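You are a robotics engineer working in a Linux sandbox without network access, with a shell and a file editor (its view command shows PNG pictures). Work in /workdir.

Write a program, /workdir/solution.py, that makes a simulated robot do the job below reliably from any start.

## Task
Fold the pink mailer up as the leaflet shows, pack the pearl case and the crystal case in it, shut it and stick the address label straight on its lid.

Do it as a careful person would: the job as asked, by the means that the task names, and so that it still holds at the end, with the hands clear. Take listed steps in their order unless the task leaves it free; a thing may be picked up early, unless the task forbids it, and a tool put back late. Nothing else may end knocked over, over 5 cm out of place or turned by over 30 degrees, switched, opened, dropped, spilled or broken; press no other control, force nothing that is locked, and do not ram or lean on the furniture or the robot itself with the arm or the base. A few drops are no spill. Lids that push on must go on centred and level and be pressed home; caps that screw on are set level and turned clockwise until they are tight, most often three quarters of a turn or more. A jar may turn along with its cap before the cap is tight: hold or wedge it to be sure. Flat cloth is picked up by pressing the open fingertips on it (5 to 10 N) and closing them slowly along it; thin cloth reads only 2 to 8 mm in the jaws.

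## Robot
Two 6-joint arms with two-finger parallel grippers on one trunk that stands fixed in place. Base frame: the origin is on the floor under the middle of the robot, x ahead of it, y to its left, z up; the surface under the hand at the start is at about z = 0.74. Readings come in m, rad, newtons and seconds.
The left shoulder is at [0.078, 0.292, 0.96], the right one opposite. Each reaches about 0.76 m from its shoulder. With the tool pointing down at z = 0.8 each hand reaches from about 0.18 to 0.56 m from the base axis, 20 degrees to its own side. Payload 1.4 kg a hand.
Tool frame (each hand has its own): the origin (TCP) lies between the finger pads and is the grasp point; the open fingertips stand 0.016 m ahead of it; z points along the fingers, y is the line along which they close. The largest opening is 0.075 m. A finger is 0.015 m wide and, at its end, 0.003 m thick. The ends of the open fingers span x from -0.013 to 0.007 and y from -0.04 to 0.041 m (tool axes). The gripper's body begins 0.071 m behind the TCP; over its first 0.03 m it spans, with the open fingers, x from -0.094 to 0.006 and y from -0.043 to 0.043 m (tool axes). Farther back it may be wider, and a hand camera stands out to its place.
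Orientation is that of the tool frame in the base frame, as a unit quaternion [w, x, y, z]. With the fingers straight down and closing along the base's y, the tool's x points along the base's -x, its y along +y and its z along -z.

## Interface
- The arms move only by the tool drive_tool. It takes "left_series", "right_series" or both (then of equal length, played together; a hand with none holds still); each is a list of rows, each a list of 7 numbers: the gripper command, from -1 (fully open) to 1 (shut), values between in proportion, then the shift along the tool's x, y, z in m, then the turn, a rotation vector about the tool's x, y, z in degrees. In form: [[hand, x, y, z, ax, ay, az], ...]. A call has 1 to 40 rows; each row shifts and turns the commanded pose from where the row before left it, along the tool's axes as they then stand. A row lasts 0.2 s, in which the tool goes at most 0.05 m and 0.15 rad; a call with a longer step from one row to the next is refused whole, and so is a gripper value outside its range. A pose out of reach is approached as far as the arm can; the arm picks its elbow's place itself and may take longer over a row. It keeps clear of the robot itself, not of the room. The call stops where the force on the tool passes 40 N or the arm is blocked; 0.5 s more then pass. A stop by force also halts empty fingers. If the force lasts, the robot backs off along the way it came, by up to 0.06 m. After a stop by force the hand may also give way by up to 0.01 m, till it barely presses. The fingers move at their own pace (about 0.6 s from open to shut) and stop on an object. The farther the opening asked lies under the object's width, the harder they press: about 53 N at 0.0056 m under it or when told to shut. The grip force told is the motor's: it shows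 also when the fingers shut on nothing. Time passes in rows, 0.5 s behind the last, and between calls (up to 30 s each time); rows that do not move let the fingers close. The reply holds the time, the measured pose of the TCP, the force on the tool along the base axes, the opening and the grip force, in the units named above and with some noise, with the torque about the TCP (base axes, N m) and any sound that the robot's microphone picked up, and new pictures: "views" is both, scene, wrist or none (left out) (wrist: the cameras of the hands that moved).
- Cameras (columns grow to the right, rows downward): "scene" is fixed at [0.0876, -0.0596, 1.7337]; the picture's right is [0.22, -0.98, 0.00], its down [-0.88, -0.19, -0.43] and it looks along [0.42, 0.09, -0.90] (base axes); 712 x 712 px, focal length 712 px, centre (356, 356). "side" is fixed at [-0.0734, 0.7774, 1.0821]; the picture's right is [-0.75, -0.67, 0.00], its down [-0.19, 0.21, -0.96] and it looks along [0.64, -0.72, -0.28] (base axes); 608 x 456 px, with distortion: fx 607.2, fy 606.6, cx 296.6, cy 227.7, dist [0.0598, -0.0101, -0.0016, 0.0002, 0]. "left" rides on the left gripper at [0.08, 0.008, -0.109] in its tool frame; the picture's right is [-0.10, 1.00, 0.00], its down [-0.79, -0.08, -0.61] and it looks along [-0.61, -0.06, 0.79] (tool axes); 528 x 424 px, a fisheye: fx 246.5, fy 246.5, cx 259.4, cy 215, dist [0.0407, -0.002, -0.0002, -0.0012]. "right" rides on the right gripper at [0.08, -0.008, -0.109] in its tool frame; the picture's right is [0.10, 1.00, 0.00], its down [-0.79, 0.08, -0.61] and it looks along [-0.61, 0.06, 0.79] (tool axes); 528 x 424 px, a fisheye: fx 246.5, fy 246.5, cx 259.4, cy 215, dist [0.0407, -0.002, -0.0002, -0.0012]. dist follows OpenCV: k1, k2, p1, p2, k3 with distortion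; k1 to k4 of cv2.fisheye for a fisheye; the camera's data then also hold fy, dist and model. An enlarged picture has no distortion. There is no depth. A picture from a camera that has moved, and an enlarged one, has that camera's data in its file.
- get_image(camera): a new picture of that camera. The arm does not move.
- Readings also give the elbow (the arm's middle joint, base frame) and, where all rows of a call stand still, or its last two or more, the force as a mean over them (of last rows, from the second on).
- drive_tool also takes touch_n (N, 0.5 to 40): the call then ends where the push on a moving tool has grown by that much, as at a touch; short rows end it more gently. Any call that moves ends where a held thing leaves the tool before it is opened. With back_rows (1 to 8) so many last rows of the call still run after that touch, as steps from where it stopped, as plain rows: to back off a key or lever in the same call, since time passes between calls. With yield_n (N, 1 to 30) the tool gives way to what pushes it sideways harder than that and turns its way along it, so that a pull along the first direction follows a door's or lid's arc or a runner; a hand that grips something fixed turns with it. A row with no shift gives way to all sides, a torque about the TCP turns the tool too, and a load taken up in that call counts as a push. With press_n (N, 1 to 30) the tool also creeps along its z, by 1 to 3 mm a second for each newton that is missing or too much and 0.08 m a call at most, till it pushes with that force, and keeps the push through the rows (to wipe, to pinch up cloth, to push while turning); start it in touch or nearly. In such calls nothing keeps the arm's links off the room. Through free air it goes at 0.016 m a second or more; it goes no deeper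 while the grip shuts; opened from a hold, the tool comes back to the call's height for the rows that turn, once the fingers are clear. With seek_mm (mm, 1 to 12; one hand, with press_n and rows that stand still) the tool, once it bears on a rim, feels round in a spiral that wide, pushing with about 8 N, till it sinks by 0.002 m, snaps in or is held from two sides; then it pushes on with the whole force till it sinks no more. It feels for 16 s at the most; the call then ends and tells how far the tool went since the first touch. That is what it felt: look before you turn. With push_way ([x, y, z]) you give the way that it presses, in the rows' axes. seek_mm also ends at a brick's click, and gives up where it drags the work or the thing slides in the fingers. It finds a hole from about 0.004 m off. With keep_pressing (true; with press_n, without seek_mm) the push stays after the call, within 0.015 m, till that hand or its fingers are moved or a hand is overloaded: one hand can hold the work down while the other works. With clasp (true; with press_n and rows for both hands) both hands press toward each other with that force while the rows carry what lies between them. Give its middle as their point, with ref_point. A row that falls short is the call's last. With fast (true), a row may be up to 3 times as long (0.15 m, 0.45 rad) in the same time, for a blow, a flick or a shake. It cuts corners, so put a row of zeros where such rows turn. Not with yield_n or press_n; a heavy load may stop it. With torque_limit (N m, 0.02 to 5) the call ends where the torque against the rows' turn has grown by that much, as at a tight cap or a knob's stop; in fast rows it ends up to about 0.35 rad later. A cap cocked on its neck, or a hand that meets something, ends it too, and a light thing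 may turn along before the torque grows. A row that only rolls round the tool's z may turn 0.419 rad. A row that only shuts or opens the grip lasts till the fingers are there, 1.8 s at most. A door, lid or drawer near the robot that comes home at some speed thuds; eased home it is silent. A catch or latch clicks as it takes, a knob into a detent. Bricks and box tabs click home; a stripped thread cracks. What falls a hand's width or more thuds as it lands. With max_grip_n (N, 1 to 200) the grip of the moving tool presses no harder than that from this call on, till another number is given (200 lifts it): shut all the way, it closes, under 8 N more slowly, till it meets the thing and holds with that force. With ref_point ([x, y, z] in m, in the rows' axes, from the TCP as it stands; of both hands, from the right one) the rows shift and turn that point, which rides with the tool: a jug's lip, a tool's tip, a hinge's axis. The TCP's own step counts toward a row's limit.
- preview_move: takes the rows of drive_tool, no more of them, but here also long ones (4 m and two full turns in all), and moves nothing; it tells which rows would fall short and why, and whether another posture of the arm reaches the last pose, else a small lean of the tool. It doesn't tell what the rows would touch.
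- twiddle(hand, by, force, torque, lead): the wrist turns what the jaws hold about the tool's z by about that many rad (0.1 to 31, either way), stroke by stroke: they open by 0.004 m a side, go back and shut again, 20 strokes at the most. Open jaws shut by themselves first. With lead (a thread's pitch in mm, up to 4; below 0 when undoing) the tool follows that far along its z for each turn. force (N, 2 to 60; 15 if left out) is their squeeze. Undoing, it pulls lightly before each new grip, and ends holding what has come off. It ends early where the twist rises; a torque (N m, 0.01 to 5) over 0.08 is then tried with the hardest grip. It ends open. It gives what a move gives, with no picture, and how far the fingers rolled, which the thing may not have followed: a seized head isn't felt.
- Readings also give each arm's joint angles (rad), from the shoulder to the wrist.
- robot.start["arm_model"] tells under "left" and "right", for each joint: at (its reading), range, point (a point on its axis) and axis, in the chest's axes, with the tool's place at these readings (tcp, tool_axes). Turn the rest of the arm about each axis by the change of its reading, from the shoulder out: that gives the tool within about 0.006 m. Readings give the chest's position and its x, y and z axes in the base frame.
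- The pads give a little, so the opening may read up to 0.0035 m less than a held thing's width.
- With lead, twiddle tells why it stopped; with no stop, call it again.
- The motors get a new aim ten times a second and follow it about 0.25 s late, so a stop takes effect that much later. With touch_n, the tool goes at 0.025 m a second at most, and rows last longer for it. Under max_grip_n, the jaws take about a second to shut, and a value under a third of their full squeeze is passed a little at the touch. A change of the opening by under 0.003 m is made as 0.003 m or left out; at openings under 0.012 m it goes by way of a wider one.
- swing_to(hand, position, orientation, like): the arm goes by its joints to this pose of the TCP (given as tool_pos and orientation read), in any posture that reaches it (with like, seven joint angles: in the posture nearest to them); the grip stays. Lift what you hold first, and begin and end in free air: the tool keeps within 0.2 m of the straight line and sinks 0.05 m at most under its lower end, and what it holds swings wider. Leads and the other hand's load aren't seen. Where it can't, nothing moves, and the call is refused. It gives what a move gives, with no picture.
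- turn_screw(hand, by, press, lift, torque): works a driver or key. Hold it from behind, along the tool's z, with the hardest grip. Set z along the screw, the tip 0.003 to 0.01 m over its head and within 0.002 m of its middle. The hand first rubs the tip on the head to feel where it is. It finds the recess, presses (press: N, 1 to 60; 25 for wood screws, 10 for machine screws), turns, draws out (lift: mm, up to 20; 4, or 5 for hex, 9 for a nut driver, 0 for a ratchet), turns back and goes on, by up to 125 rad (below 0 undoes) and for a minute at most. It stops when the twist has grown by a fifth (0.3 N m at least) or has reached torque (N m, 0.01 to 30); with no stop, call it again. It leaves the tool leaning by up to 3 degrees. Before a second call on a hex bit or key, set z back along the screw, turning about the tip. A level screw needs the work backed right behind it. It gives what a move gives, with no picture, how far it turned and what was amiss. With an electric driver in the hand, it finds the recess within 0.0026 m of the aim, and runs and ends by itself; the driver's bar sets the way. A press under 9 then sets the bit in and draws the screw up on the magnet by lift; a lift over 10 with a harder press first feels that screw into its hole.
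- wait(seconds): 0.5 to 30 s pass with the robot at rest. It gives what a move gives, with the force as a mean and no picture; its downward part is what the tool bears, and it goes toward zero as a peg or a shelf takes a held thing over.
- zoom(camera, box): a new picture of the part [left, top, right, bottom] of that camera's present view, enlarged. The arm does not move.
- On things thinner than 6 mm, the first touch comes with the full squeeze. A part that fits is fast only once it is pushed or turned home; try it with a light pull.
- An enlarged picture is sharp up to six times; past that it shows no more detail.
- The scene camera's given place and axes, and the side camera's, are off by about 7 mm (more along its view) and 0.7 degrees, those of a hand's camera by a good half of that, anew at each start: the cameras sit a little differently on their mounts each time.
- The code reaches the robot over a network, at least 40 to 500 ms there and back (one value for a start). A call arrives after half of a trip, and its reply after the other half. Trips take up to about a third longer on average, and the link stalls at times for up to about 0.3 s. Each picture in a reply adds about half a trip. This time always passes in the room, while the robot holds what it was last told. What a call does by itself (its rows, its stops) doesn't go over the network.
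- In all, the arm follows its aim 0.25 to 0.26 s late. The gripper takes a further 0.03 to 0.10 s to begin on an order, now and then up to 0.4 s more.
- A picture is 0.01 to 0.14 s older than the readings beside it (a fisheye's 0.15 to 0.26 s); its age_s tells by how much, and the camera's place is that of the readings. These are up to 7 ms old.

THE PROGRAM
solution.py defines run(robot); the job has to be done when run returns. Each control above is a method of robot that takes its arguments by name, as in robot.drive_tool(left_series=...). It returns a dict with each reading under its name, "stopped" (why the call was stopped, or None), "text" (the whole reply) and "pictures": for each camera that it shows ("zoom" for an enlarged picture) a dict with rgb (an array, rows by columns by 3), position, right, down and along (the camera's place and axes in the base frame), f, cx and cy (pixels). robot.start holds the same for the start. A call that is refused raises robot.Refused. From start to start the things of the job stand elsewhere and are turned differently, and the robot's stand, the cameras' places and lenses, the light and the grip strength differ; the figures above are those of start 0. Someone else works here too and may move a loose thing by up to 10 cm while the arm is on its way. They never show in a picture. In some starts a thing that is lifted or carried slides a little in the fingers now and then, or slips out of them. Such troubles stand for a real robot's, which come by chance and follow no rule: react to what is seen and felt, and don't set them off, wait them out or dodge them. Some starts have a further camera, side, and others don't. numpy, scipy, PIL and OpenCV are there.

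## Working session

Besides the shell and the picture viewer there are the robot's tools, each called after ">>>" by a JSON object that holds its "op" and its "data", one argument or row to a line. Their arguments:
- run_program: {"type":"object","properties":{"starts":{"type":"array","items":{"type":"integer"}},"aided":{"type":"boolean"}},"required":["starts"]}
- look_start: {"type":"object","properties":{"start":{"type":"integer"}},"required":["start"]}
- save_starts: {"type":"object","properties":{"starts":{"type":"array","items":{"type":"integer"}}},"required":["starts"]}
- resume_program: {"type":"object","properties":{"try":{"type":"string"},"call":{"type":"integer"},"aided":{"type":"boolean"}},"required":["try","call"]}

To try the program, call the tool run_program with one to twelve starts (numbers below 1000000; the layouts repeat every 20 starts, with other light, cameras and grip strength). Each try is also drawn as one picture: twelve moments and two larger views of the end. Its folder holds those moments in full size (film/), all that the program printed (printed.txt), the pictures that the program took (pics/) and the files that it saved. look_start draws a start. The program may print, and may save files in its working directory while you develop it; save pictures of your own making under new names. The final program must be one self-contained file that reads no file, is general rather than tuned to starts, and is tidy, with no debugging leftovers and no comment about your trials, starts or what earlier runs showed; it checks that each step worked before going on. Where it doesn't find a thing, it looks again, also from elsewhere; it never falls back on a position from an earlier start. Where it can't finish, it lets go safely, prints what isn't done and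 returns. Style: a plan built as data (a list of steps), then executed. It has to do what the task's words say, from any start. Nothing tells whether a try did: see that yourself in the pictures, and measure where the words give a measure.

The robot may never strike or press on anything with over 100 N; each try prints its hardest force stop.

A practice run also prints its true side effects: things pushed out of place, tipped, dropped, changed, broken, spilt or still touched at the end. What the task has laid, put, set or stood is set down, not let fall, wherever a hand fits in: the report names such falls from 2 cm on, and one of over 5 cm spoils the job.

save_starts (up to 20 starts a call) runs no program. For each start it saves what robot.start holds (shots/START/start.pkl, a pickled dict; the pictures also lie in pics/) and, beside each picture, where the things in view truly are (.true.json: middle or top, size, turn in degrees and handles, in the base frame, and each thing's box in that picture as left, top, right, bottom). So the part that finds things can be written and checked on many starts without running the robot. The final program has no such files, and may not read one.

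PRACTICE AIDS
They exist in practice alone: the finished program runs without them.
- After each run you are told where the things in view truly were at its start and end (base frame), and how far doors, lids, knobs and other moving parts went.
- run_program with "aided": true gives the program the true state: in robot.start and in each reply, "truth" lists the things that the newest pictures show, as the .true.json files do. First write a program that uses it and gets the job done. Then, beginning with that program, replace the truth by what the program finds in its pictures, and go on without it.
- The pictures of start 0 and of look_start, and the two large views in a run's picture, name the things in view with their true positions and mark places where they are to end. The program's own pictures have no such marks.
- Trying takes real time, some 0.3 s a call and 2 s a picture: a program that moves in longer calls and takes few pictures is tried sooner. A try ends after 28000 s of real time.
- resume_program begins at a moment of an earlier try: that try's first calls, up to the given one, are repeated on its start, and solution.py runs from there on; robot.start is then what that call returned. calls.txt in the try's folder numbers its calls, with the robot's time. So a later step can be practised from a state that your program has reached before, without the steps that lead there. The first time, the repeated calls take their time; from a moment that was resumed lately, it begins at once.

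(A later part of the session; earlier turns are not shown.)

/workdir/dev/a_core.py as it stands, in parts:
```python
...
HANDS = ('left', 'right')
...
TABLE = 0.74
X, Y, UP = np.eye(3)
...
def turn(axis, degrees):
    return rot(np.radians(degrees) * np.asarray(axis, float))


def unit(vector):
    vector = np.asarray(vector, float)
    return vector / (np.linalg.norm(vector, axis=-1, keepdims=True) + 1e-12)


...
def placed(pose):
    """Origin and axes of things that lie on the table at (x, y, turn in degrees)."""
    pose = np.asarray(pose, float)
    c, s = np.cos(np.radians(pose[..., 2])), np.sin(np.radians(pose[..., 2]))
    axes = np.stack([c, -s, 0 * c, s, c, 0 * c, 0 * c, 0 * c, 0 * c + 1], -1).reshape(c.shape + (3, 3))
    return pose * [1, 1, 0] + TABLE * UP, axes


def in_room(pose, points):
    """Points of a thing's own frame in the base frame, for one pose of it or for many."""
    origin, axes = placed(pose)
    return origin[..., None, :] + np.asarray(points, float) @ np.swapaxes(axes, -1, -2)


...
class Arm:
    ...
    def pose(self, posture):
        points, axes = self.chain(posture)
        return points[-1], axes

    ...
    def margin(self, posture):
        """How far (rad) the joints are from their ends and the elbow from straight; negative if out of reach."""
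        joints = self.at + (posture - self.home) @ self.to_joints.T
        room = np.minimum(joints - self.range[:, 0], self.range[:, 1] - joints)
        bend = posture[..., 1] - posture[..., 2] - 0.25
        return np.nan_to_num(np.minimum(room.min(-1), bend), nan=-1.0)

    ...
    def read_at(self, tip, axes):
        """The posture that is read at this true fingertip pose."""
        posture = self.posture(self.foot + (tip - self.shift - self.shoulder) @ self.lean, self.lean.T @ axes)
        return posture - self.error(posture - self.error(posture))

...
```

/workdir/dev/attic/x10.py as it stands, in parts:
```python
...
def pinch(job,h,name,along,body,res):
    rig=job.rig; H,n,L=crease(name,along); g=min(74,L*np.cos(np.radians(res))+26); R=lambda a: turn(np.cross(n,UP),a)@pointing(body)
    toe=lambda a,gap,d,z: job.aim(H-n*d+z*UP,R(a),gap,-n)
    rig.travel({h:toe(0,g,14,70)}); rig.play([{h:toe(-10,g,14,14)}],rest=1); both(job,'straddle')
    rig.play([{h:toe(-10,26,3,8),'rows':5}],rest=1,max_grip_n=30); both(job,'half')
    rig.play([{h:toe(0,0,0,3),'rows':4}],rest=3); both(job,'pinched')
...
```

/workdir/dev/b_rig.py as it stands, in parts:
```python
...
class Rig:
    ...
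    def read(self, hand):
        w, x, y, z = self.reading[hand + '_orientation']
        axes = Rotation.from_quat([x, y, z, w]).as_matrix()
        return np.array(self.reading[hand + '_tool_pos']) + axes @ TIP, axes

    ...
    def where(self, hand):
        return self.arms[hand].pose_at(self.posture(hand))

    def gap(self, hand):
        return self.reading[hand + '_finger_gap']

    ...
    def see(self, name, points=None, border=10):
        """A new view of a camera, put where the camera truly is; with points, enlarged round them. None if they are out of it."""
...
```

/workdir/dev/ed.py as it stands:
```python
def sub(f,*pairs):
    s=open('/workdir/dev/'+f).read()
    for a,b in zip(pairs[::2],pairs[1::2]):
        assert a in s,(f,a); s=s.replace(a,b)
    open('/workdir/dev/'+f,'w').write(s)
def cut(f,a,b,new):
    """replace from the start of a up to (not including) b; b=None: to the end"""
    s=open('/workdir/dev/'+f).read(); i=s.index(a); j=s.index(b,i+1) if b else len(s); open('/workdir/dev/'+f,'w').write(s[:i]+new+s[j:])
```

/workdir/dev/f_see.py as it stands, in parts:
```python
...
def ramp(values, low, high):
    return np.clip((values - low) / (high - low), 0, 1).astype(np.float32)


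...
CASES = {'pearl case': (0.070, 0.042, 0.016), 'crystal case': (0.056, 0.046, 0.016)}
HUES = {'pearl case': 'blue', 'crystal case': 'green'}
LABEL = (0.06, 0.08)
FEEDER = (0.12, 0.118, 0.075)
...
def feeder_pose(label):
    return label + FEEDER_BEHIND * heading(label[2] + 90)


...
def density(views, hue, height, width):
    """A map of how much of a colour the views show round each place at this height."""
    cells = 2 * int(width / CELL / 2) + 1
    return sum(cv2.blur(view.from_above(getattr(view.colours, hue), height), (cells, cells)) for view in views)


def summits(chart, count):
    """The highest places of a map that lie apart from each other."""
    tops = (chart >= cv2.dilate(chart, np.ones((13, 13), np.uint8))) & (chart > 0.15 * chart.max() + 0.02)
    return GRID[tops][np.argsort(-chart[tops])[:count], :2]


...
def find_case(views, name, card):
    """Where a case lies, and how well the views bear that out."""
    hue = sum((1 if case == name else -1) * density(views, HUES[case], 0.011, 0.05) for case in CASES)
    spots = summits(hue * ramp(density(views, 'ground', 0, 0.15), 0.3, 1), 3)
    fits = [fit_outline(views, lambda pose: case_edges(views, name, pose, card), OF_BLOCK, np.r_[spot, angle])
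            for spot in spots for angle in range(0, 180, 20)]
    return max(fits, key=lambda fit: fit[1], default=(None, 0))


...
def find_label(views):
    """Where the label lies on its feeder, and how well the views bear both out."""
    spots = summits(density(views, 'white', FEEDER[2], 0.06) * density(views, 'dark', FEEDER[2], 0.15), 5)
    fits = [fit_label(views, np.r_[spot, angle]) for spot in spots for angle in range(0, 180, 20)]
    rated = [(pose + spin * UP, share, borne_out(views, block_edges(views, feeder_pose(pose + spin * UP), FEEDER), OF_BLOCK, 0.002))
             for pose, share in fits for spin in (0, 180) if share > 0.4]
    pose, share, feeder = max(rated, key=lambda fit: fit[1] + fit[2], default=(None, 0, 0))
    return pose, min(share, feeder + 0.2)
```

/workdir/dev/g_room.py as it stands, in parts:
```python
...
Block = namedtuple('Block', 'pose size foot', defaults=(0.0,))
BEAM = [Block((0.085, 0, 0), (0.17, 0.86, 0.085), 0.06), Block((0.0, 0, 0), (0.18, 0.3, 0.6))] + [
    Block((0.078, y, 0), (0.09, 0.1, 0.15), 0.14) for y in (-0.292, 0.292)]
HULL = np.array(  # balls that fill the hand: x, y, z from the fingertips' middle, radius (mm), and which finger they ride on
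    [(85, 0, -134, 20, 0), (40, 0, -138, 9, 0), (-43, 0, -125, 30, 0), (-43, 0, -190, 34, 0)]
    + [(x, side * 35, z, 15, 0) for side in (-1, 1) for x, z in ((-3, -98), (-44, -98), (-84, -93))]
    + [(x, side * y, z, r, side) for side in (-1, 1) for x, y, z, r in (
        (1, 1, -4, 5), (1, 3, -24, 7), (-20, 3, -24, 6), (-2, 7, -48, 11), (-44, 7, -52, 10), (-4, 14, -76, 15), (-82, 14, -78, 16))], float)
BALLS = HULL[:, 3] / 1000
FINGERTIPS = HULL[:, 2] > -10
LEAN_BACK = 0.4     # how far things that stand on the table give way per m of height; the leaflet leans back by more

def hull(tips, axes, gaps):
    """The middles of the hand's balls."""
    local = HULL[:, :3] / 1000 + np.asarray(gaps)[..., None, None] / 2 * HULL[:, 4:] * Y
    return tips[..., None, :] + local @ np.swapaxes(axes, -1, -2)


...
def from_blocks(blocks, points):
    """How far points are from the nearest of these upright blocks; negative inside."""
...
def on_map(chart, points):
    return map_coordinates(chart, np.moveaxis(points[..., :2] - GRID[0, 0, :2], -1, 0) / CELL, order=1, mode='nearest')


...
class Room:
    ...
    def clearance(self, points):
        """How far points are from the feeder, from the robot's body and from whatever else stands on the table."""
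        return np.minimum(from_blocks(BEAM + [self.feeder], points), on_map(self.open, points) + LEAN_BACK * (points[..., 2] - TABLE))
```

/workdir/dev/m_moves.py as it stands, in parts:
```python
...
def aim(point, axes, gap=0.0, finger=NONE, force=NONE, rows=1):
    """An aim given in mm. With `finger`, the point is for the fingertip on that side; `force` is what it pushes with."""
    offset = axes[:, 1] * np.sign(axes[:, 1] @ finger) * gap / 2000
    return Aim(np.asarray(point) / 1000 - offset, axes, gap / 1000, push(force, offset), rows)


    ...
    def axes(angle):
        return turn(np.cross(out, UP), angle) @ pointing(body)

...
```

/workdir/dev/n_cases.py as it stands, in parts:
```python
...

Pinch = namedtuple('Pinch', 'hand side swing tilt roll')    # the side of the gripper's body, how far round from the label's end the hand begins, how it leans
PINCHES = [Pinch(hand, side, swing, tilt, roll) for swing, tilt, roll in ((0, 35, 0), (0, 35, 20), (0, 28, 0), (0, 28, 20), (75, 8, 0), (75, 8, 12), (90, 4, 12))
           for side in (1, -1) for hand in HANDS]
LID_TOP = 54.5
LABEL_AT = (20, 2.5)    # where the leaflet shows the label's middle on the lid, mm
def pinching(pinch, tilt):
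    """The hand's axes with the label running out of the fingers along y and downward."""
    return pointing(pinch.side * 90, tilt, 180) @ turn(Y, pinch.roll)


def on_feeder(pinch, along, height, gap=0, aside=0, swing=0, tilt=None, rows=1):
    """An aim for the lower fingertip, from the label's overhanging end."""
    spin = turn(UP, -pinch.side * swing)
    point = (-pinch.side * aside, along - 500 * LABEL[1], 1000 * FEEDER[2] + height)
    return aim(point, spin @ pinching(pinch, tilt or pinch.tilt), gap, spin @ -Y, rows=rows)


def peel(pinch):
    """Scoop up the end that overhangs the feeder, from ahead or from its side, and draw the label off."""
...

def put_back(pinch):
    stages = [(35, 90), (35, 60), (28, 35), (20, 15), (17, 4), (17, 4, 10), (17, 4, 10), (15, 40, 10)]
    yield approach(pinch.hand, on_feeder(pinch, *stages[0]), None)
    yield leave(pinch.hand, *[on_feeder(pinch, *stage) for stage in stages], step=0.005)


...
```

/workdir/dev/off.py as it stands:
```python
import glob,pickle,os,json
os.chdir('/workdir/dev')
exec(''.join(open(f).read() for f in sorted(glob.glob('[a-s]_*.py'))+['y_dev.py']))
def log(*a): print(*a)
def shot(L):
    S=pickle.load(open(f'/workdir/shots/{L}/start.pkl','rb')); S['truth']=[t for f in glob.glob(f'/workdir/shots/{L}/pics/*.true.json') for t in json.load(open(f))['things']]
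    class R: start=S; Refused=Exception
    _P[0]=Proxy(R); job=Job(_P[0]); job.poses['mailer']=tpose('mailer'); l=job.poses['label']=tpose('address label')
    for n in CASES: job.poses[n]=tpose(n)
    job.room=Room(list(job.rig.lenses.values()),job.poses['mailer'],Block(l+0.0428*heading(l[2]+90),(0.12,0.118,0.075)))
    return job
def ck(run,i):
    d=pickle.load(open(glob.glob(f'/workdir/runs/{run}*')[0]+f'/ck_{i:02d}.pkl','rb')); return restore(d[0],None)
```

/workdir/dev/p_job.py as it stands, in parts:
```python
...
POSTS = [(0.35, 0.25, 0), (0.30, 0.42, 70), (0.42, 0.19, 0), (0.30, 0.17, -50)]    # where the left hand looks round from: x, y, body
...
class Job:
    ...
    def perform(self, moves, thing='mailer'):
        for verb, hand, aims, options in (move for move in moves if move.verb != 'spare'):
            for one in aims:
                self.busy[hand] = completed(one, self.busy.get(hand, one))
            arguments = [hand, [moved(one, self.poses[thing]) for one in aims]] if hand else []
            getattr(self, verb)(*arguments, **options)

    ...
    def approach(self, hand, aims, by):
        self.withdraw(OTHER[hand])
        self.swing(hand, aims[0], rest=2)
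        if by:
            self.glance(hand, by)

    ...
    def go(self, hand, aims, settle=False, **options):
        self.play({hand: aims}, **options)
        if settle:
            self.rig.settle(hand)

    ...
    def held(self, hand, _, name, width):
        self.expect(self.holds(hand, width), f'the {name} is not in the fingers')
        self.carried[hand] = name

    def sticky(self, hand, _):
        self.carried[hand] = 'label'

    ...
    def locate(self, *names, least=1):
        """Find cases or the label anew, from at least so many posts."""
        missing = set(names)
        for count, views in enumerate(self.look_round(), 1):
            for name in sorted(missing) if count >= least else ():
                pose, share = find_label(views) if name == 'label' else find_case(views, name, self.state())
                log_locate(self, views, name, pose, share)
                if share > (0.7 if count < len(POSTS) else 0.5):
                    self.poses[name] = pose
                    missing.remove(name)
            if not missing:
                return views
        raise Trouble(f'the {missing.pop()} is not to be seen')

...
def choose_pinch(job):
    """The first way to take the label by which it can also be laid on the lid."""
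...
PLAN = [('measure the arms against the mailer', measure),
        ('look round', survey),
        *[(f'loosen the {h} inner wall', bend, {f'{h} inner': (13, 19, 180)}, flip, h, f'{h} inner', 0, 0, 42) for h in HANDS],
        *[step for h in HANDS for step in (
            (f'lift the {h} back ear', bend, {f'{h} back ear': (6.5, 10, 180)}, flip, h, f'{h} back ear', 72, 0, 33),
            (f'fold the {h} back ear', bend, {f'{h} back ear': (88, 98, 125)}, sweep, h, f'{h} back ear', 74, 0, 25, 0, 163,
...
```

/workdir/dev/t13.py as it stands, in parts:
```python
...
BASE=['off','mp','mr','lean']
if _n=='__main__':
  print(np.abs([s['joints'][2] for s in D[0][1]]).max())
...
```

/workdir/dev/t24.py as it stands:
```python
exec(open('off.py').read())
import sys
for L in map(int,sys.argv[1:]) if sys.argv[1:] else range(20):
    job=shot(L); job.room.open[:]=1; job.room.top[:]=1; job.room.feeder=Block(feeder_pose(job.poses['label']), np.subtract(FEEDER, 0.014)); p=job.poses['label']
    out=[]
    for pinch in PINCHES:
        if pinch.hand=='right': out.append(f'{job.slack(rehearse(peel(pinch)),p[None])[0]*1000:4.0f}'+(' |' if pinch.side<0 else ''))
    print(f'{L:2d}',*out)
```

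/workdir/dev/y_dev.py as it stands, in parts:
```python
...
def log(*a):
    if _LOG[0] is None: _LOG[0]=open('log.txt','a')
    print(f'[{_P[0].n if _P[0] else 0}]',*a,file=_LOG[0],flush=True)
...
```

```bash
cd /workdir/dev; python3 - <<'E'
import sys; sys.path.insert(0,'/workdir/dev')
from ed import *
sub('f_see.py','''def summits(chart, count):
    """The highest places of a map that lie apart from each other."""
    tops = (chart >= cv2.dilate(chart, np.ones((13, 13), np.uint8))) & (chart > 0.15 * chart.max() + 0.02)''','''def summits(chart, count, least):
    """The highest places of a map that lie apart from each other."""
    tops = (chart >= cv2.dilate(chart, np.ones((13, 13), np.uint8))) & (chart > least)''',
'''    hue = sum((1 if case == name else -1) * density(views, HUES[case], 0.011, 0.05) for case in CASES)
    spots = summits(hue * ramp(density(views, 'ground', 0, 0.15), 0.3, 1), 3)
''','''    def patches(hue):       # of a case's size, with none of the hue round them
        return np.maximum(density(views, hue, 0.011, 0.05) - 2 * density(views, hue, 0.011, 0.12), 0)

    chart = sum((1 if case == name else -1) * patches(hue) for case, hue in HUES.items()) * ramp(density(views, 'ground', 0, 0.15), 0.3, 1)
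    spots = summits(chart, 3, max(0.4 * chart.max(), 0.08))
''','''    spots = summits(density(views, 'white', FEEDER[2], 0.06) * density(views, 'dark', FEEDER[2], 0.15), 5)
''','''    chart = density(views, 'white', FEEDER[2], 0.06) * density(views, 'dark', FEEDER[2], 0.15)
    spots = summits(chart, 5, 0.15 * chart.max() + 0.02)
''')
sub('p_job.py','''                if share > (0.7 if count < len(POSTS) else 0.5):
''','''                near = share and np.linalg.norm((pose - self.poses.get(name, pose))[:2]) < 0.12
                if share > (0.5 if count == len(POSTS) else 0.7 if near else 0.85):
''')
sub('g_room.py',"LEAN_BACK = 0.4     # how far things that stand on the table give way per m of height; the leaflet leans back by more","LEAN_BACK = 0.45    # how far things on the table lean away from the robot per m of height; the leaflet does so by more",
"""        return np.minimum(from_blocks(BEAM + [self.feeder], points), on_map(self.open, points) + LEAN_BACK * (points[..., 2] - TABLE))""",
"""        footing = points - LEAN_BACK * (points[..., 2:] - TABLE) * unit(points * [1, 1, 0])
        return np.minimum(from_blocks(BEAM + [self.feeder], points), np.maximum(on_map(self.open, points), on_map(self.open, footing)))""")
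E
grep -n "summits" *.py | grep -v "^t"; cat dry dryall
```

```text
f_see.py:238:    spots = summits(density(views, 'pink', np.median(points[:, 2]), 0.15), 1)
f_see.py:367:def summits(chart, count, least):
f_see.py:386:    spots = summits(chart, 3, max(0.4 * chart.max(), 0.08))
f_see.py:399:    spots = summits(chart, 5, 0.15 * chart.max() + 0.02)
#!/usr/bin/env python3
"""dry [-v] layouts..: run solution.py against a mock robot that tracks perfectly (log in /tmp/dryN/log.txt)"""
import re,sys,os,pickle,copy,json,glob,numpy as np,zlib,base64,time
from scipy.spatial.transform import Rotation as Ro
class M:
    class Refused(Exception): pass
    def __init__(s):
        s.start=dict(S); s.r={k:v for k,v in S.items() if k!='pictures'}; s.width=None
        if G['RESUME']: s.r.update(pickle.loads(zlib.decompress(base64.b64decode(G['RESUME'])))[0]['rig']['reading'])
        else: s.start['truth']=[t for f in glob.glob(f'/workdir/shots/{L}/pics/*.true.json') for t in json.load(open(f))['things']]
    def rep(s,**k): return dict(s.r,text='',stopped=None,**k)
    def drive_tool(s,**k):
        for h in('left','right'):
            if h+'_series' not in k: continue
            w,x,y,z=s.r[h+'_orientation']; R=Ro.from_quat([x,y,z,w]).as_matrix(); p=np.array(s.r[h+'_tool_pos'])
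            assert len(k[h+'_series'])<=40
            for row in k[h+'_series']:
                assert np.linalg.norm(row[1:4])<=0.05 and np.linalg.norm(row[4:])<=8.59,row
                p=p+R@row[1:4]; R=R@Ro.from_rotvec(row[4:],degrees=True).as_matrix()
            x,y,z,w=Ro.from_matrix(R).as_quat(); s.r[h+'_orientation']=[w,x,y,z]; s.r[h+'_tool_pos']=list(p); s.r[h+'_finger_gap']=(1-row[0])*0.0375
        return s.rep(pictures={})
    def get_image(s,camera): return s.rep(pictures={camera:S['pictures'][camera]})
    def zoom(s,camera,box): return s.rep(pictures={'zoom':S['pictures'][camera]})
    def swing_to(s,hand,position,orientation,like=None): s.r[hand+'_orientation']=orientation; s.r[hand+'_tool_pos']=position; return s.rep()
    def wait(s,seconds): return s.rep()
    def preview_move(s,**k): return s.rep()
def survey(job):
    g=type('g',(),G); job.poses['mailer']=g.tpose('mailer'); l=g.tpose('address label'); job.poses['label']=l
    for n in g.CASES: job.poses[n]=g.tpose(n)
    job.room=g.Room(list(job.rig.lenses.values()),job.poses['mailer'],g.Block(l+0.0428*g.heading(l[2]+90),(0.12,0.118,0.075)))
    job.rig.travel({h:job.rig.direct(h,job.lookout(h)) for h in g.HANDS})
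def look(s,bent=None): s.angles.update(bent or {}); return s.close_views()
src=open('/workdir/solution.py').read()
for L in [int(a) for a in sys.argv[1:] if a!='-v'] or [15]:
    os.makedirs(f'/tmp/dry{L}',exist_ok=True); os.chdir(f'/tmp/dry{L}'); os.system('rm -f ./*')
    G={'__name__':'sol','DRY':True}; exec(compile(src,'solution.py','exec'),G); S=pickle.load(open(f'/workdir/shots/{L}/start.pkl','rb'))
    G['PLAN'][:2]=[('m',lambda j:0),('s',survey)]; G['Job'].holds=G['Job'].expect=lambda *a,**k:1; G['Job'].look=look; G['Job'].hold=lambda s,seconds:setattr(s.rig,'clicks',s.rig.clicks+2*(G['STEP'][0] in(13,14))); G['Job'].locate=lambda s,*a,**k:list(s.look_round()); G['Job'].glance=G['borne_out']=lambda *a,**k:0; G['label_on_lid']=lambda j:np.array([20,2.5]); t0=time.time()
    G['run'](M()); t=open('log.txt').read(); out=[]
    for l in t.split('\n'):
        w=l.split()
        if '=== step' in l: st=w[3]
        elif '  room ' in l: p=np.array(l.split('->')[1].split('rating')[0].strip(' []').split(),float); out.append(f'{st}:{p[0]*100:.0f},{p[1]*100:.0f},{p[2]:.0f}r{w[-1]}')
        elif '  drag ' in l and 'case' in l: out.append('F'+w[2][0])
        elif 'TROUBLE' in l: out.append(f'T{st}('+l.split('TROUBLE')[1][:50]+')')
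        elif '  pinch' in l: out.append('P'+re.sub('[^-0-9,]|^.*?=','',l).replace(',,',',')+l.split("'")[1][0])
        elif 'note way' in l: out.append(f'W{st}{w[3]}{w[4]}')
        elif '  stow ' in l: out.append('S'+w[2][0])
    print(L,' '.join(out),f'{time.time()-t0:.0f}s',t[t.index('Traceback'):][:300].strip() if 'Traceback' in t else 'ok')
#!/bin/bash
(./dry 0 1 2 3 4 5 6 7 8 9 > /tmp/a.txt 2>&1 &  ./dry 10 11 12 13 14 15 16 17 18 19 > /tmp/b.txt 2>&1; wait); cat /tmp/a.txt /tmp/b.txt | sed 's/Traceback.*in run//' | cut -c1-260
```

```bash
cd /workdir/dev; sed -n 232,243p f_see.py; python3 - <<'E'
import sys; sys.path.insert(0,'/workdir/dev')
from ed import *
sub('f_see.py',"np.median(points[:, 2]), 0.15), 1)","np.median(points[:, 2]), 0.15), 1, 0.02)")
E
cat > x_peel.py <<'E'

def shots(job,hand='right'):
    pts=in_room(job.poses['label'],[(x,y,0.075+z) for x in(-.05,.05) for y in(-.07,.04) for z in (-0.01,0.04)])
    for n in job.rig.fixed: job.rig.see(n,pts,8)
    job.rig.see(hand)
    t=_P[0].T.get('address label'); o,a=placed(job.poses['label']); p,R=job.rig.where(hand); g=job.rig.gap(hand)
    log('   label',(a.T@(np.array(t['centre'])-o)*1000).round(1),t['yaw'],t.get('tilt'),'tips',*[(a.T@(p+s*g/2*R[:,1]-o)*1000).round(1) for s in(-1,1)])
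def peel_test(job):
    job.locate('label'); pinch=job.pinch=PINCH or choose_pinch(job)
    for m in peel(pinch):
        job.perform([m],'label')
        if m.verb=='go': shots(job)
PINCH=None
PLAN[2:]=[('peel',peel_test)]
TRIES=1
E
./bld -r 083_start22 2 x_peel.py
```

```text
    return pose


def pink_middle(views, pose, angles):
    """The pose that puts the card's middle where the views agree on most pink."""
    points = card_points(angles)
    spots = summits(density(views, 'pink', np.median(points[:, 2]), 0.15), 1)
    return pose + np.r_[spots[0] - in_room(pose, points).mean(0)[:2], 0] if len(spots) else pose


def search_crease(views, state, k, inertia):
    """The angle of one crease that the edges of its panels bear out best; the present one has this many points' start."""
resume: try 083_start22 call 73
built 159050
```

>>> {"op": "resume_program", "data": {
  "try": "083_start22",
  "call": 73,
  "aided": true
}}

```text
start 22: the program ran to its end; ended at 156 s after 38 calls; force stops 0; side effects: none; picture: runs/092_start22/film.png
truly, at the start (base frame, m): pink mailer middle [0.278, -0.149, 0.741], turned -158.0 degrees; pearl case middle [0.35, 0.066, 0.748], turned -157.0 degrees; pink mailer inside top [0.279, -0.153, 0.742], turned -158.0 degrees; crystal case middle [0.565, 0.102, 0.748], turned -16.0 degrees; address label middle [0.141, -0.522, 0.815], turned -166.0 degrees; pink mailer front wall middle [0.248, -0.076, 0.741], turned to 0.0 degrees (shut 90.0, open 0.0); pink mailer left front ear middle [0.352, -0.034, 0.741], turned to -0.0 degrees (shut 90.0, open 0.0); pink mailer left outer wall middle [0.388, -0.104, 0.741], turned to -0.0 degrees (shut 90.0, open 0.0); pink mailer right front ear middle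 [0.145, -0.119, 0.741], turned to -0.0 degrees (shut 90.0, open 0.0); pink mailer left wall top middle [0.416, -0.092, 0.741], turned to 0.0 degrees (shut 90.0, open 0.0); pink mailer left inner wall middle [0.444, -0.081, 0.741], turned to 0.0 degrees (shut 90.0, open 0.0); pink mailer back wall middle [0.308, -0.223, 0.741], turned to -0.0 degrees (shut 90.0, open 0.0); pink mailer lid middle [0.337, -0.295, 0.741], turned to -0.0 degrees (shut 90.0, open 0.0); pink mailer right outer wall middle [0.167, -0.194, 0.741], turned to -0.0 degrees (shut 90.0, open 0.0); pink mailer right lid wing middle [0.243, -0.335, 0.741], turned to 0.0 degrees (shut 90.0, open 0.0); pink mailer right back ear middle [0.204, -0.263, 0.741], turned to 0.0 degrees (shut 90.0, open 0.0)
truly, at the end (base frame, m): pink mailer middle [0.278, -0.149, 0.741], turned -158.0 degrees; pearl case middle [0.35, 0.066, 0.748], turned -157.0 degrees; pink mailer inside top [0.279, -0.153, 0.742], turned -158.0 degrees; crystal case middle [0.565, 0.102, 0.748], turned -16.0 degrees; address label middle [0.218, -0.49, 0.778], turned 164.0 degrees; pink mailer tuck flap middle [0.366, -0.364, 0.741], turned to -0.0 degrees (shut 90.0, open 0.0); pink mailer lid middle [0.337, -0.295, 0.741], turned to -0.0 degrees (shut 90.0, open 0.0); pink mailer left lid wing middle [0.432, -0.257, 0.741], turned to 0.0 degrees (shut 90.0, open 0.0); pink mailer back wall middle [0.308, -0.223, 0.741], turned to -0.0 degrees (shut 90.0, open 0.0); pink mailer right lid wing middle [0.243, -0.335, 0.741], turned to 0.0 degrees (shut 90.0, open 0.0); leaflet middle [0.64, -0.322, 0.873], turned -130.0 degrees; pink mailer left back ear middle [0.411, -0.179, 0.741], turned to 0.0 degrees (shut 90.0, open 0.0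); pink mailer left front ear middle [0.352, -0.034, 0.741], turned to -0.0 degrees (shut 90.0, open 0.0); pink mailer right back ear middle [0.204, -0.263, 0.741], turned to 0.0 degrees (shut 90.0, open 0.0); pink mailer front wall middle [0.248, -0.076, 0.741], turned to 0.0 degrees (shut 90.0, open 0.0); pink mailer left outer wall middle [0.388, -0.104, 0.741], turned to -0.0 degrees (shut 90.0, open 0.0)
truly, parts that move: pink mailer front wall turns from 90 (shut) to 0 (open) degrees: 0 at the start, 0 to 0 on the way, 0 at the end; pink mailer left front ear turns from 90 (shut) to 0 (open) degrees: -0 at the start, -0 to -0 on the way, -0 at the end; pink mailer left outer wall turns from 90 (shut) to 0 (open) degrees: -0 at the start, -0 to -0 on the way, -0 at the end; pink mailer right front ear turns from 90 (shut) to 0 (open) degrees: -0 at the start, -0 to -0 on the way, -0 at the end; pink mailer left wall top turns from 90 (shut) to 0 (open) degrees: 0 at the start, 0 to 0 on the way, 0 at the end; pink mailer left inner wall turns from 90 (shut) to 0 (open) degrees: 0 at the start, 0 to 0 on the way, 0 at the end; pink mailer back wall turns from 90 (shut) to 0 (open) degrees: -0 at the start, -0 to -0 on the way, -0 at the end; pink mailer lid turns from 90 (shut) to 0 (open) degrees: -0 at the start, -0 to -0 on the way, -0 at the end
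```

```bash
cd /workdir/dev; W=220 ./lg 092 | head -40; ls /workdir/runs/092_start22/pics | grep png | tr '\n' ' '
```

```text
/workdir/runs/092_start22
[73] === step 2 peel cpu 0
[78]   at label n4 e-1,4,-0.5 q0.90
[78]   pinch Pinch(hand='right', side=1, swing=75, tilt=8, roll=0)
[81]   gR 1.0,2.0,0.0 q0.86
[85]     . r R 244,271,82 e 1,-0,0 F -0.1,0.9,0.6 g66  | box -1,2,1 -0 t0 
[88]    label [ 0.4  4.4 75. ] -166.0 0 tips [  8.1 -16.9 101. ] [-44.  -31.   62.9]
[89]     . r R 263,269,82 e -1,1,-0 F -0.3,0.7,0.4 g66  | box -1,2,1 -0 t0 
[92]    label [ 0.4  4.4 75. ] -166.0 0 tips [ 27.6 -16.3 100.6] [-24.6 -30.4  62.7]
[93]     . r R 274,269,96 e -0,-1,-0 F -0.2,-1.0,-0.1 g66  | box -1,2,1 -0 t0 
[96]    label [ 2.8  5.8 83. ] -166.0 0 tips [ 38.2 -14.8 114.8] [-14.1 -28.9  77. ]
[97]     . r R 277,293,87 e 1,0,1 F -0.5,-0.2,0.0 g66  | box -1,2,1 -0 t0 
[100]    label [ 6.4  8.1 80. ] -166.0 0 tips [27.6 30.4 94.2] [ -4.6 -25.4  79.9]
[101]     . r R 267,299,83 e 1,0,-0 F 0.7,-1.2,-0.1 g60  | box -1,2,1 -0 t0 
[104]    label [ 6.4  8.1 78. ] -166.0 0 tips [ 0.9 36.8 87.2] [  0.5 -22.6  78.9]
[105]   !! ['stopped in row 8 (right hand): the held thing left the tool; the commanded pose is now the measured one']
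[105]     . r R 264,270,80 e 0,0,0 F 0.2,0.6,-0.6 g0  | box -1,2,1 -0 t0 
[105]   TROUBLE a hand was stopped: stopped in row 8 (right hand): the held thing left the tool; the commanded pose is now the measured one
[105] GIVEN UP
[110]     . r R 261,272,114 e -1,0,-1 F 0.7,-0.3,-1.2 g10  | box -1,2,1 -0 t0 
088_zoom.png 091_left.png 092_right.png 093_side.png 094_scene.png 098_right.png 104_zoom.png 105_zoom.png 106_right.png 109_zoom.png 110_zoom.png 111_right.png 113_zoom.png 114_zoom.png 115_right.png 118_zoom.png 119_zoom.png 120_right.png 122_zoom.png 123_zoom.png 124_right.png 
```

```bash
cd /workdir/dev; ./mont 092 5 320 104 109 113 118 122 105 110 114 119 123 106 111 115 120 124
```

```text
/workdir/runs/092_start22 15
```

View /workdir/view/m.png

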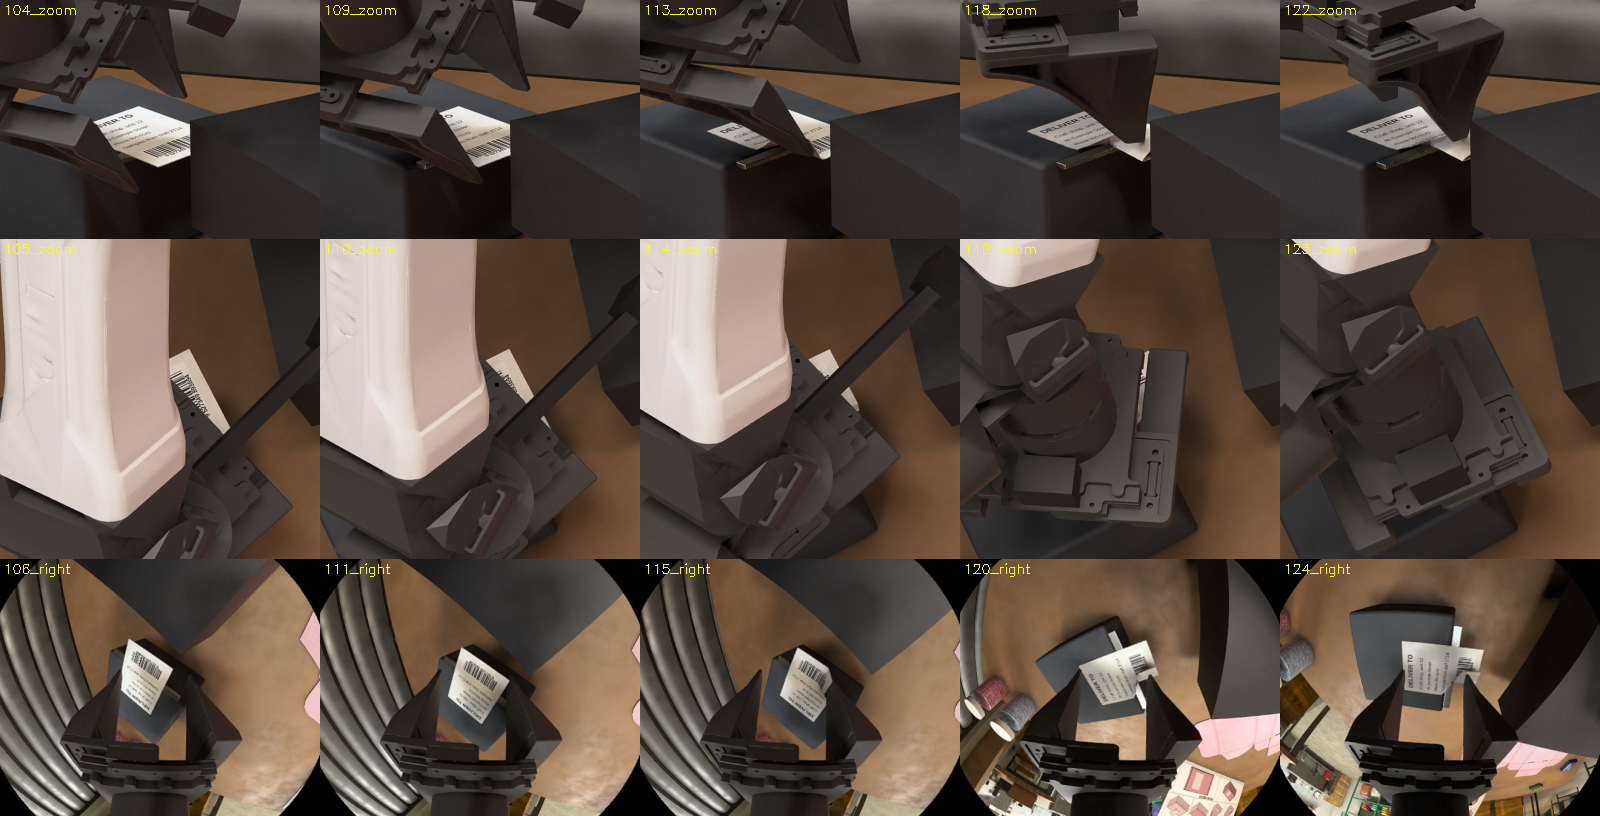

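```bash
cd /workdir/dev; python3 - <<'E'
import sys; sys.path.insert(0,'/workdir/dev')
from ed import *
cut('n_cases.py',"Pinch = namedtuple","LID_TOP = 54.5","""Pinch = namedtuple('Pinch', 'hand side tilt roll swing')    # the side of the gripper's body, how the hand leans, and how it is turned at first
PINCHES = [Pinch(hand, side, *how) for how in ((35, 0, 0), (35, 20, 0), (28, 0, 0), (28, 20, 0), (20, 0, 0), (14, 0, 0), (14, 10, 25), (14, 10, 50))
           for side in (1, -1) for hand in HANDS]
""")
cut('n_cases.py',"def on_feeder(","def put_back(pinch):",'''def on_feeder(pinch, along, height, gap=0, turned=0, rows=1):
    """An aim for the lower fingertip, from the label's overhanging end; a hand that begins turned ends more upright."""
    spin = turn(UP, -pinch.side * pinch.swing * turned)
    tilt = pinch.tilt * (0.3 + 0.7 * turned if pinch.swing else 1)
    return aim((0, along - 500 * LABEL[1], 1000 * FEEDER[2] + height), spin @ pinching(pinch, tilt), gap, spin @ -Y, rows=rows)


def peel(pinch):
    """Scoop up the end that overhangs the feeder, pinch it and draw the label off."""
    def at(*how, **more):
        return on_feeder(pinch, *how, **more)

    def scooping(t, back=0, over=0):
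        return at(first + 7 * t - back, 14 * t - 12 + over, min((17 - 14 * t) / np.sin(tilt), 75), 1, 2)

    def slowly(*aims, rest=2, **options):
        return go(pinch.hand, *aims, step=0.005, swing=0.08, rest=rest, **options)

    tilt, steep = np.radians(pinch.tilt), (35 - pinch.tilt) / 10
    first = 12 * np.tan(tilt) - 0.4 - 7 * np.sin(np.radians(pinch.swing))
    back = 16 - 5.5 * steep
    yield approach(pinch.hand, scooping(0, back, 45), 'label')
    yield go(pinch.hand, scooping(0, back), rest=1, settle=True)
    yield slowly(scooping(0))
    yield sticky(pinch.hand)
    yield slowly(*map(scooping, (0.15, 0.3, 0.45, 0.6)))
    yield slowly(scooping(0.8), scooping(1))
    yield slowly(at(15 + steep, 2 + steep, 20, rows=2), max_grip_n=30)
    yield slowly(at(15 + steep, 2 + steep), rest=5)
    yield held(pinch.hand, 'label', 0)
    yield slowly(at(20, 15), at(28, 35), at(35, 60), at(35, 90))


''')
E
python3 t24.py 2 4 7 10 17
```

```text
 2  -33  -33 |  -39  -33 |  -23  -23 |  -30  -20 |  -13   -9 |   -1    1 |    1   13 |    9   13 |
 4  -70  -48 |  -61  -46 |  -45  -41 |  -52  -38 |  -34  -31 |  -31  -22 |  -19  -12 |  -12   -9 |
 7 -137   13 |  -73   13 | -127   13 |  -74    9 | -116   13 | -109   13 |  -80  -27 |  -80  -27 |
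10 -156   -8 |  -48   13 | -121    2 |  -23   13 |  -90   13 |  -74   13 |  -15   13 |  -15   13 |
17   13   13 |   13   13 |   13   13 |   13   13 |   13   13 |   13   13 |   13   13 |   13   13 |
```

```bash
cd /workdir/dev; python3 - <<'E'
import sys; sys.path.insert(0,'/workdir/dev')
from ed import *
cut('n_cases.py',"    def scooping(t, back=0, over=0):","def put_back(pinch):",'''    def scooping(t, back=0, over=0):
        return at(first + 7 * t - back, 14 * t - 12 + over, min((17 - 14 * t) / np.sin(tilt), 75), 1, 2)

    def slowly(*aims, rest=2, **options):
        return go(pinch.hand, *aims, step=0.005, swing=0.08, rest=rest, **options)

    tilt, steep = np.radians(pinch.tilt), (35 - pinch.tilt) / 10
    first = 12 * np.tan(tilt) - 0.4 - 7 * np.sin(np.radians(pinch.swing))
    back = 16 - 5.5 * steep
    yield approach(pinch.hand, scooping(0, back, 45), 'label')
    yield go(pinch.hand, scooping(0, back), rest=1, settle=True)
    yield slowly(scooping(0))
    yield sticky(pinch.hand)
    yield slowly(*map(scooping, (0.15, 0.3, 0.45, 0.6)))
    yield slowly(scooping(0.8))
    yield slowly(at(15 + steep, 2 + steep, 6 + 9 * steep, rows=2))
    yield slowly(at(15 + steep, 2 + steep), rest=5, max_grip_n=30)
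    yield held(pinch.hand, 'label', 0)
    yield slowly(at(20, 15), at(28, 35), at(35, 60), at(35, 90))


''')
E
sed -i "s/^PINCH=None/PINCH=Pinch('right',1,14,0,0)/" x_peel.py; ./bld -r 083_start22 2 x_peel.py
cat > t25.py <<'E'
exec(open('off.py').read())
import sys
job=shot(4); job.room.open[:]=1; job.room.top[:]=1; job.room.feeder=Block(feeder_pose(job.poses['label']), np.subtract(FEEDER, 0.014)); p=job.poses['label']
arm=job.rig.arms['right']
def show(a):
    T=in_room(p,a.tip[None]); R=placed(p)[1]@a.axes[None]; G=np.array([a.gap]); P=arm.read_at(T,R); b=hull(T,R,G)
    d=(np.fmin(from_blocks(BEAM,b),from_blocks(BEAM[:1],hull(*arm.pose(P),G)))-BALLS)[0]; f=(from_blocks([Block(feeder_pose(p),FEEDER)],b)-BALLS)[0]
    return f'm{arm.margin(P)[0]:5.2f} b{d.min()*1000:3.0f}@{HULL[d.argmin(),[0,2]].astype(int)} f{f[HULL[:,2]<-10].min()*1000:3.0f}'
if __name__=='__main__':
  for pinch in (Pinch('right',-1,14,10,50),Pinch('right',-1,12,14,65)):
    print(pinch)
    for m in peel(pinch):
        for a in m.aims: print('  ',(a.tip*1000).round(),show(a))
E
python3 t25.py
```

```text
resume: try 083_start22 call 73
built 158691
Pinch(hand='right', side=-1, tilt=14, roll=10, swing=50)
   [-26. -25. 116.] m 0.59 b -0@[  85 -134] f 49
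   [-26. -25.  72.] m 0.54 b -0@[  85 -134] f 13
   [-26. -21.  72.] m 0.56 b  4@[  85 -134] f  9
   [-23. -23.  73.] m 0.56 b  3@[  85 -134] f  9
   [-20. -24.  74.] m 0.56 b  2@[  85 -134] f 10
   [-16. -26.  75.] m 0.57 b  0@[  85 -134] f 11
   [-13. -27.  76.] m 0.57 b -1@[  85 -134] f 12
   [ -9. -30.  77.] m 0.58 b -3@[  85 -134] f 14
   [ -0. -10.  80.] m 0.50 b 17@[ -4 -76] f 20
   [  0. -23.  79.] m 0.46 b  7@[-84 -93] f 19
   [  0. -20.  90.] m 0.50 b 15@[-84 -93] f 29
   [  0. -12. 110.] m 0.57 b 35@[-84 -93] f 49
   [  0.  -5. 135.] m 0.55 b 56@[  1 -24] f 74
   [  0.  -5. 165.] m 0.41 b 59@[ -3 -98] f104
Pinch(hand='right', side=-1, tilt=12, roll=14, swing=65)
   [-33. -32. 116.] m 0.52 b  5@[  85 -134] f 46
   [-33. -32.  71.] m 0.63 b  5@[  85 -134] f  7
   [-33. -29.  71.] m 0.64 b  8@[  85 -134] f  4
   [-32. -28.  73.] m 0.64 b  9@[  85 -134] f  4
   [-27. -29.  74.] m 0.65 b  8@[  85 -134] f  5
   [-23. -30.  75.] m 0.66 b  8@[  85 -134] f  7
   [-18. -31.  76.] m 0.66 b  7@[  85 -134] f  8
   [-12. -33.  77.] m 0.67 b  7@[  85 -134] f 11
   [-0. -9. 80.] m 0.54 b 18@[ -4 -76] f 19
   [  0. -23.  79.] m 0.50 b  6@[-84 -93] f 17
   [  0. -20.  90.] m 0.53 b 13@[-84 -93] f 28
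   [  0. -12. 110.] m 0.60 b 31@[-84 -93] f 47
   [  0.  -5. 135.] m 0.53 b 55@[-84 -93] f 72
   [  0.  -5. 165.] m 0.39 b 61@[ -3 -98] f102
```

>>> {"op": "resume_program", "data": {
  "try": "083_start22",
  "call": 73,
  "aided": true
}}

```text
start 22: the program ran to its end; ended at 135 s after 39 calls; force stops 0; side effects: parcel label is still touched; picture: runs/093_start22/film.png
truly, at the start (base frame, m): pink mailer middle [0.278, -0.149, 0.741], turned -158.0 degrees; pearl case middle [0.35, 0.066, 0.748], turned -157.0 degrees; pink mailer inside top [0.279, -0.153, 0.742], turned -158.0 degrees; crystal case middle [0.565, 0.102, 0.748], turned -16.0 degrees; address label middle [0.141, -0.522, 0.815], turned -166.0 degrees; pink mailer front wall middle [0.248, -0.076, 0.741], turned to 0.0 degrees (shut 90.0, open 0.0); pink mailer left front ear middle [0.352, -0.034, 0.741], turned to -0.0 degrees (shut 90.0, open 0.0); pink mailer left outer wall middle [0.388, -0.104, 0.741], turned to -0.0 degrees (shut 90.0, open 0.0); pink mailer right front ear middle [0.145, -0.119, 0.741], turned to -0.0 degrees (shut 90.0, open 0.0); pink mailer left wall top middle [0.416, -0.092, 0.741], turned to 0.0 degrees (shut 90.0, open 0.0); pink mailer left inner wall middle [0.444, -0.081, 0.741], turned to 0.0 degrees (shut 90.0, open 0.0); pink mailer back wall middle [0.308, -0.223, 0.741], turned to -0.0 degrees (shut 90.0, open 0.0); pink mailer lid middle [0.337, -0.295, 0.741], turned to -0.0 degrees (shut 90.0, open 0.0); pink mailer right outer wall middle [0.167, -0.194, 0.741], turned to -0.0 degrees (shut 90.0, open 0.0); pink mailer right lid wing middle [0.243, -0.335, 0.741], turned to 0.0 degrees (shut 90.0, open 0.0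); pink mailer right back ear middle [0.204, -0.263, 0.741], turned to 0.0 degrees (shut 90.0, open 0.0)
truly, at the end (base frame, m): pink mailer middle [0.278, -0.149, 0.741], turned -158.0 degrees; pearl case middle [0.35, 0.066, 0.748], turned -157.0 degrees; pink mailer inside top [0.279, -0.153, 0.742], turned -158.0 degrees; crystal case middle [0.565, 0.102, 0.748], turned -16.0 degrees; address label middle [0.14, -0.524, 0.873], turned -167.0 degrees; label feeder middle [0.151, -0.564, 0.777], turned -166.0 degrees; pink mailer right lid wing middle [0.243, -0.335, 0.741], turned to 0.0 degrees (shut 90.0, open 0.0); pink mailer left front ear middle [0.352, -0.034, 0.741], turned to -0.0 degrees (shut 90.0, open 0.0); pink mailer front wall middle [0.248, -0.076, 0.741], turned to 0.0 degrees (shut 90.0, open 0.0); pink mailer right back ear middle [0.204, -0.263, 0.741], turned to 0.0 degrees (shut 90.0, open 0.0); pink mailer tuck flap middle [0.366, -0.364, 0.741], turned to -0.0 degrees (shut 90.0, open 0.0); pink mailer left wall top middle [0.416, -0.092, 0.741], turned to 0.0 degrees (shut 90.0, open 0.0); pink mailer left inner wall middle [0.444, -0.081, 0.741], turned to 0.0 degrees (shut 90.0, open 0.0); pink mailer left outer wall middle [0.388, -0.104, 0.741], turned to -0.0 degrees (shut 90.0, open 0.0); stock jar middle [0.239, -0.819, 0.795], turned -95.0 degrees; pink mailer lid middle [0.337, -0.295, 0.741], turned to -0.0 degrees (shut 90.0, open 0.0)
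truly, parts that move: pink mailer front wall turns from 90 (shut) to 0 (open) degrees: 0 at the start, 0 to 0 on the way, 0 at the end; pink mailer left front ear turns from 90 (shut) to 0 (open) degrees: -0 at the start, -0 to -0 on the way, -0 at the end; pink mailer left outer wall turns from 90 (shut) to 0 (open) degrees: -0 at the start, -0 to -0 on the way, -0 at the end; pink mailer right front ear turns from 90 (shut) to 0 (open) degrees: -0 at the start, -0 to -0 on the way, -0 at the end; pink mailer left wall top turns from 90 (shut) to 0 (open) degrees: 0 at the start, 0 to 0 on the way, 0 at the end; pink mailer left inner wall turns from 90 (shut) to 0 (open) degrees: 0 at the start, 0 to 0 on the way, 0 at the end; pink mailer back wall turns from 90 (shut) to 0 (open) degrees: -0 at the start, -0 to -0 on the way, -0 at the end; pink mailer lid turns from 90 (shut) to 0 (open) degrees: -0 at the start, -0 to -0 on the way, -0 at the end
```

```bash
cd /workdir/dev; W=220 ./lg 093 | grep -v "^\[[0-9]*\]     \." | head -40; P=$(ls /workdir/runs/093_start22/pics | grep right.png | tail -7 | cut -d_ -f1 | tr '\n' ' '); echo $P; Q=$(for p in $P; do echo $((10#$p-2)); done); ./mont 093 7 228 $Q $P
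```

```text
/workdir/runs/093_start22
[73] === step 2 peel cpu 0
[78]   at label n4 e-1,4,-0.5 q0.90
[81]   gR 2.7,4.5,0.0 q0.83
[88]    label [ 0.4  4.4 75. ] -166.0 0 tips [-0.2 26.5 80.2] [  0.  -41.4  63.4]
[92]    label [ 0.4  4.4 75. ] -166.0 0 tips [-0.1 30.9 80. ] [  0.  -37.1  63.3]
[96]    label [ 0.4  4.4 78. ] -166.0 0 tips [ 0.3 -2.  78.7] [  0.3 -37.1  70.9]
[100]    label [ 0.6  5.3 82. ] -166.0 0 tips [  0.3 -10.1  79.7] [  0.2 -33.6  74.2]
[104]    label [ 0.6  9.5 87. ] -166.0 0 tips [-0.5  0.1 83.6] [ -0.7 -23.4  78.1]
[108]    label [ 0.5 13.6 88. ] -166.0 1 tips [  0.4 -15.6  82.7] [  0.4 -16.2  82.5]
[112]    label [  1.8   6.1 133. ] -167.0 77 tips [  0.   -4.9 165.7] [  0.   -5.4 165.6]
[112] END OK
106 110 114 119 123 127 132
/workdir/runs/093_start22 14
```

View /workdir/view/m.png

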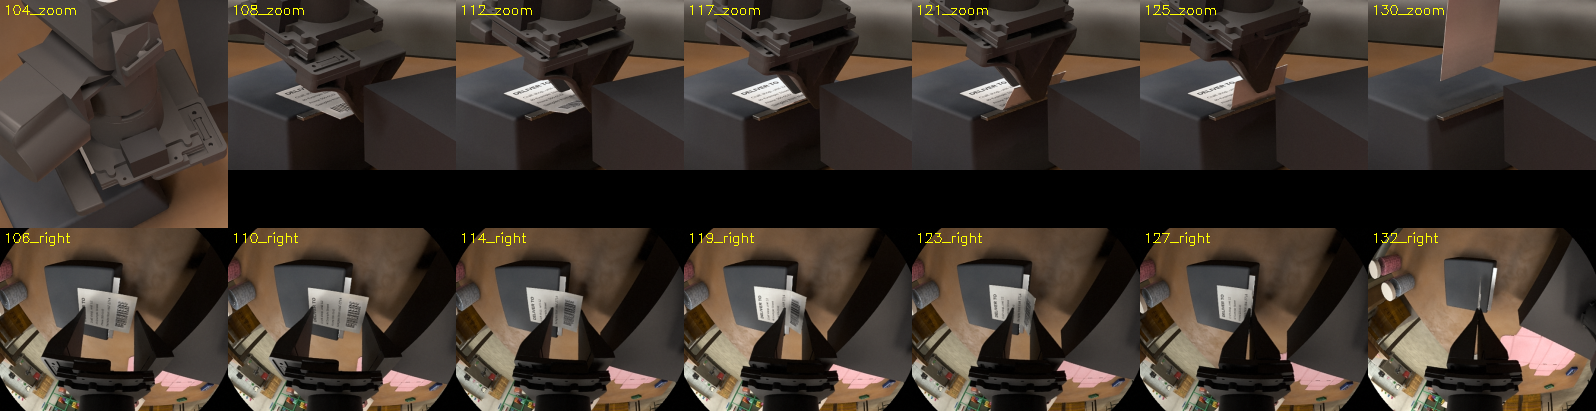

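```bash
cd /workdir/dev; grep -h "pinch\| in label\|in addre" /workdir/runs/08*/log.txt | head; sed -i "s/^PINCH=.*/PINCH=None/" x_peel.py; ./bld -r 083_start30 2 x_peel.py; ./mont 093 3 520 121 125 130 123 127 132
```

```text
[759]   pinch Pinch(hand='right', side=1, tilt=35, roll=0)
[805]   in label 17,1,0.1 e-1,-0,0.5 q0.94
[809]   in label 17,1,0.1 e-1,-0,0.5 q0.95
[833]   in label 17,1,0.3 e0,-0,0.6 q0.90
[668]   pinch Pinch(hand='right', side=1, tilt=35, roll=0)
[701]   in label 19,1,1.0 e-1,1,-0.3 q0.90
[705]   in label 19,1,1.0 e-1,1,-0.2 q0.89
[718]   in label 19,1,1.0 e-1,0,-0.3 q0.89
[880]   pinch Pinch(hand='right', side=1, tilt=35, roll=0)
[924]   in label 20,-1,-0.9 e-2,0,-0.7 q0.89
resume: try 083_start30 call 69
built 157920
/workdir/runs/093_start22 6
```

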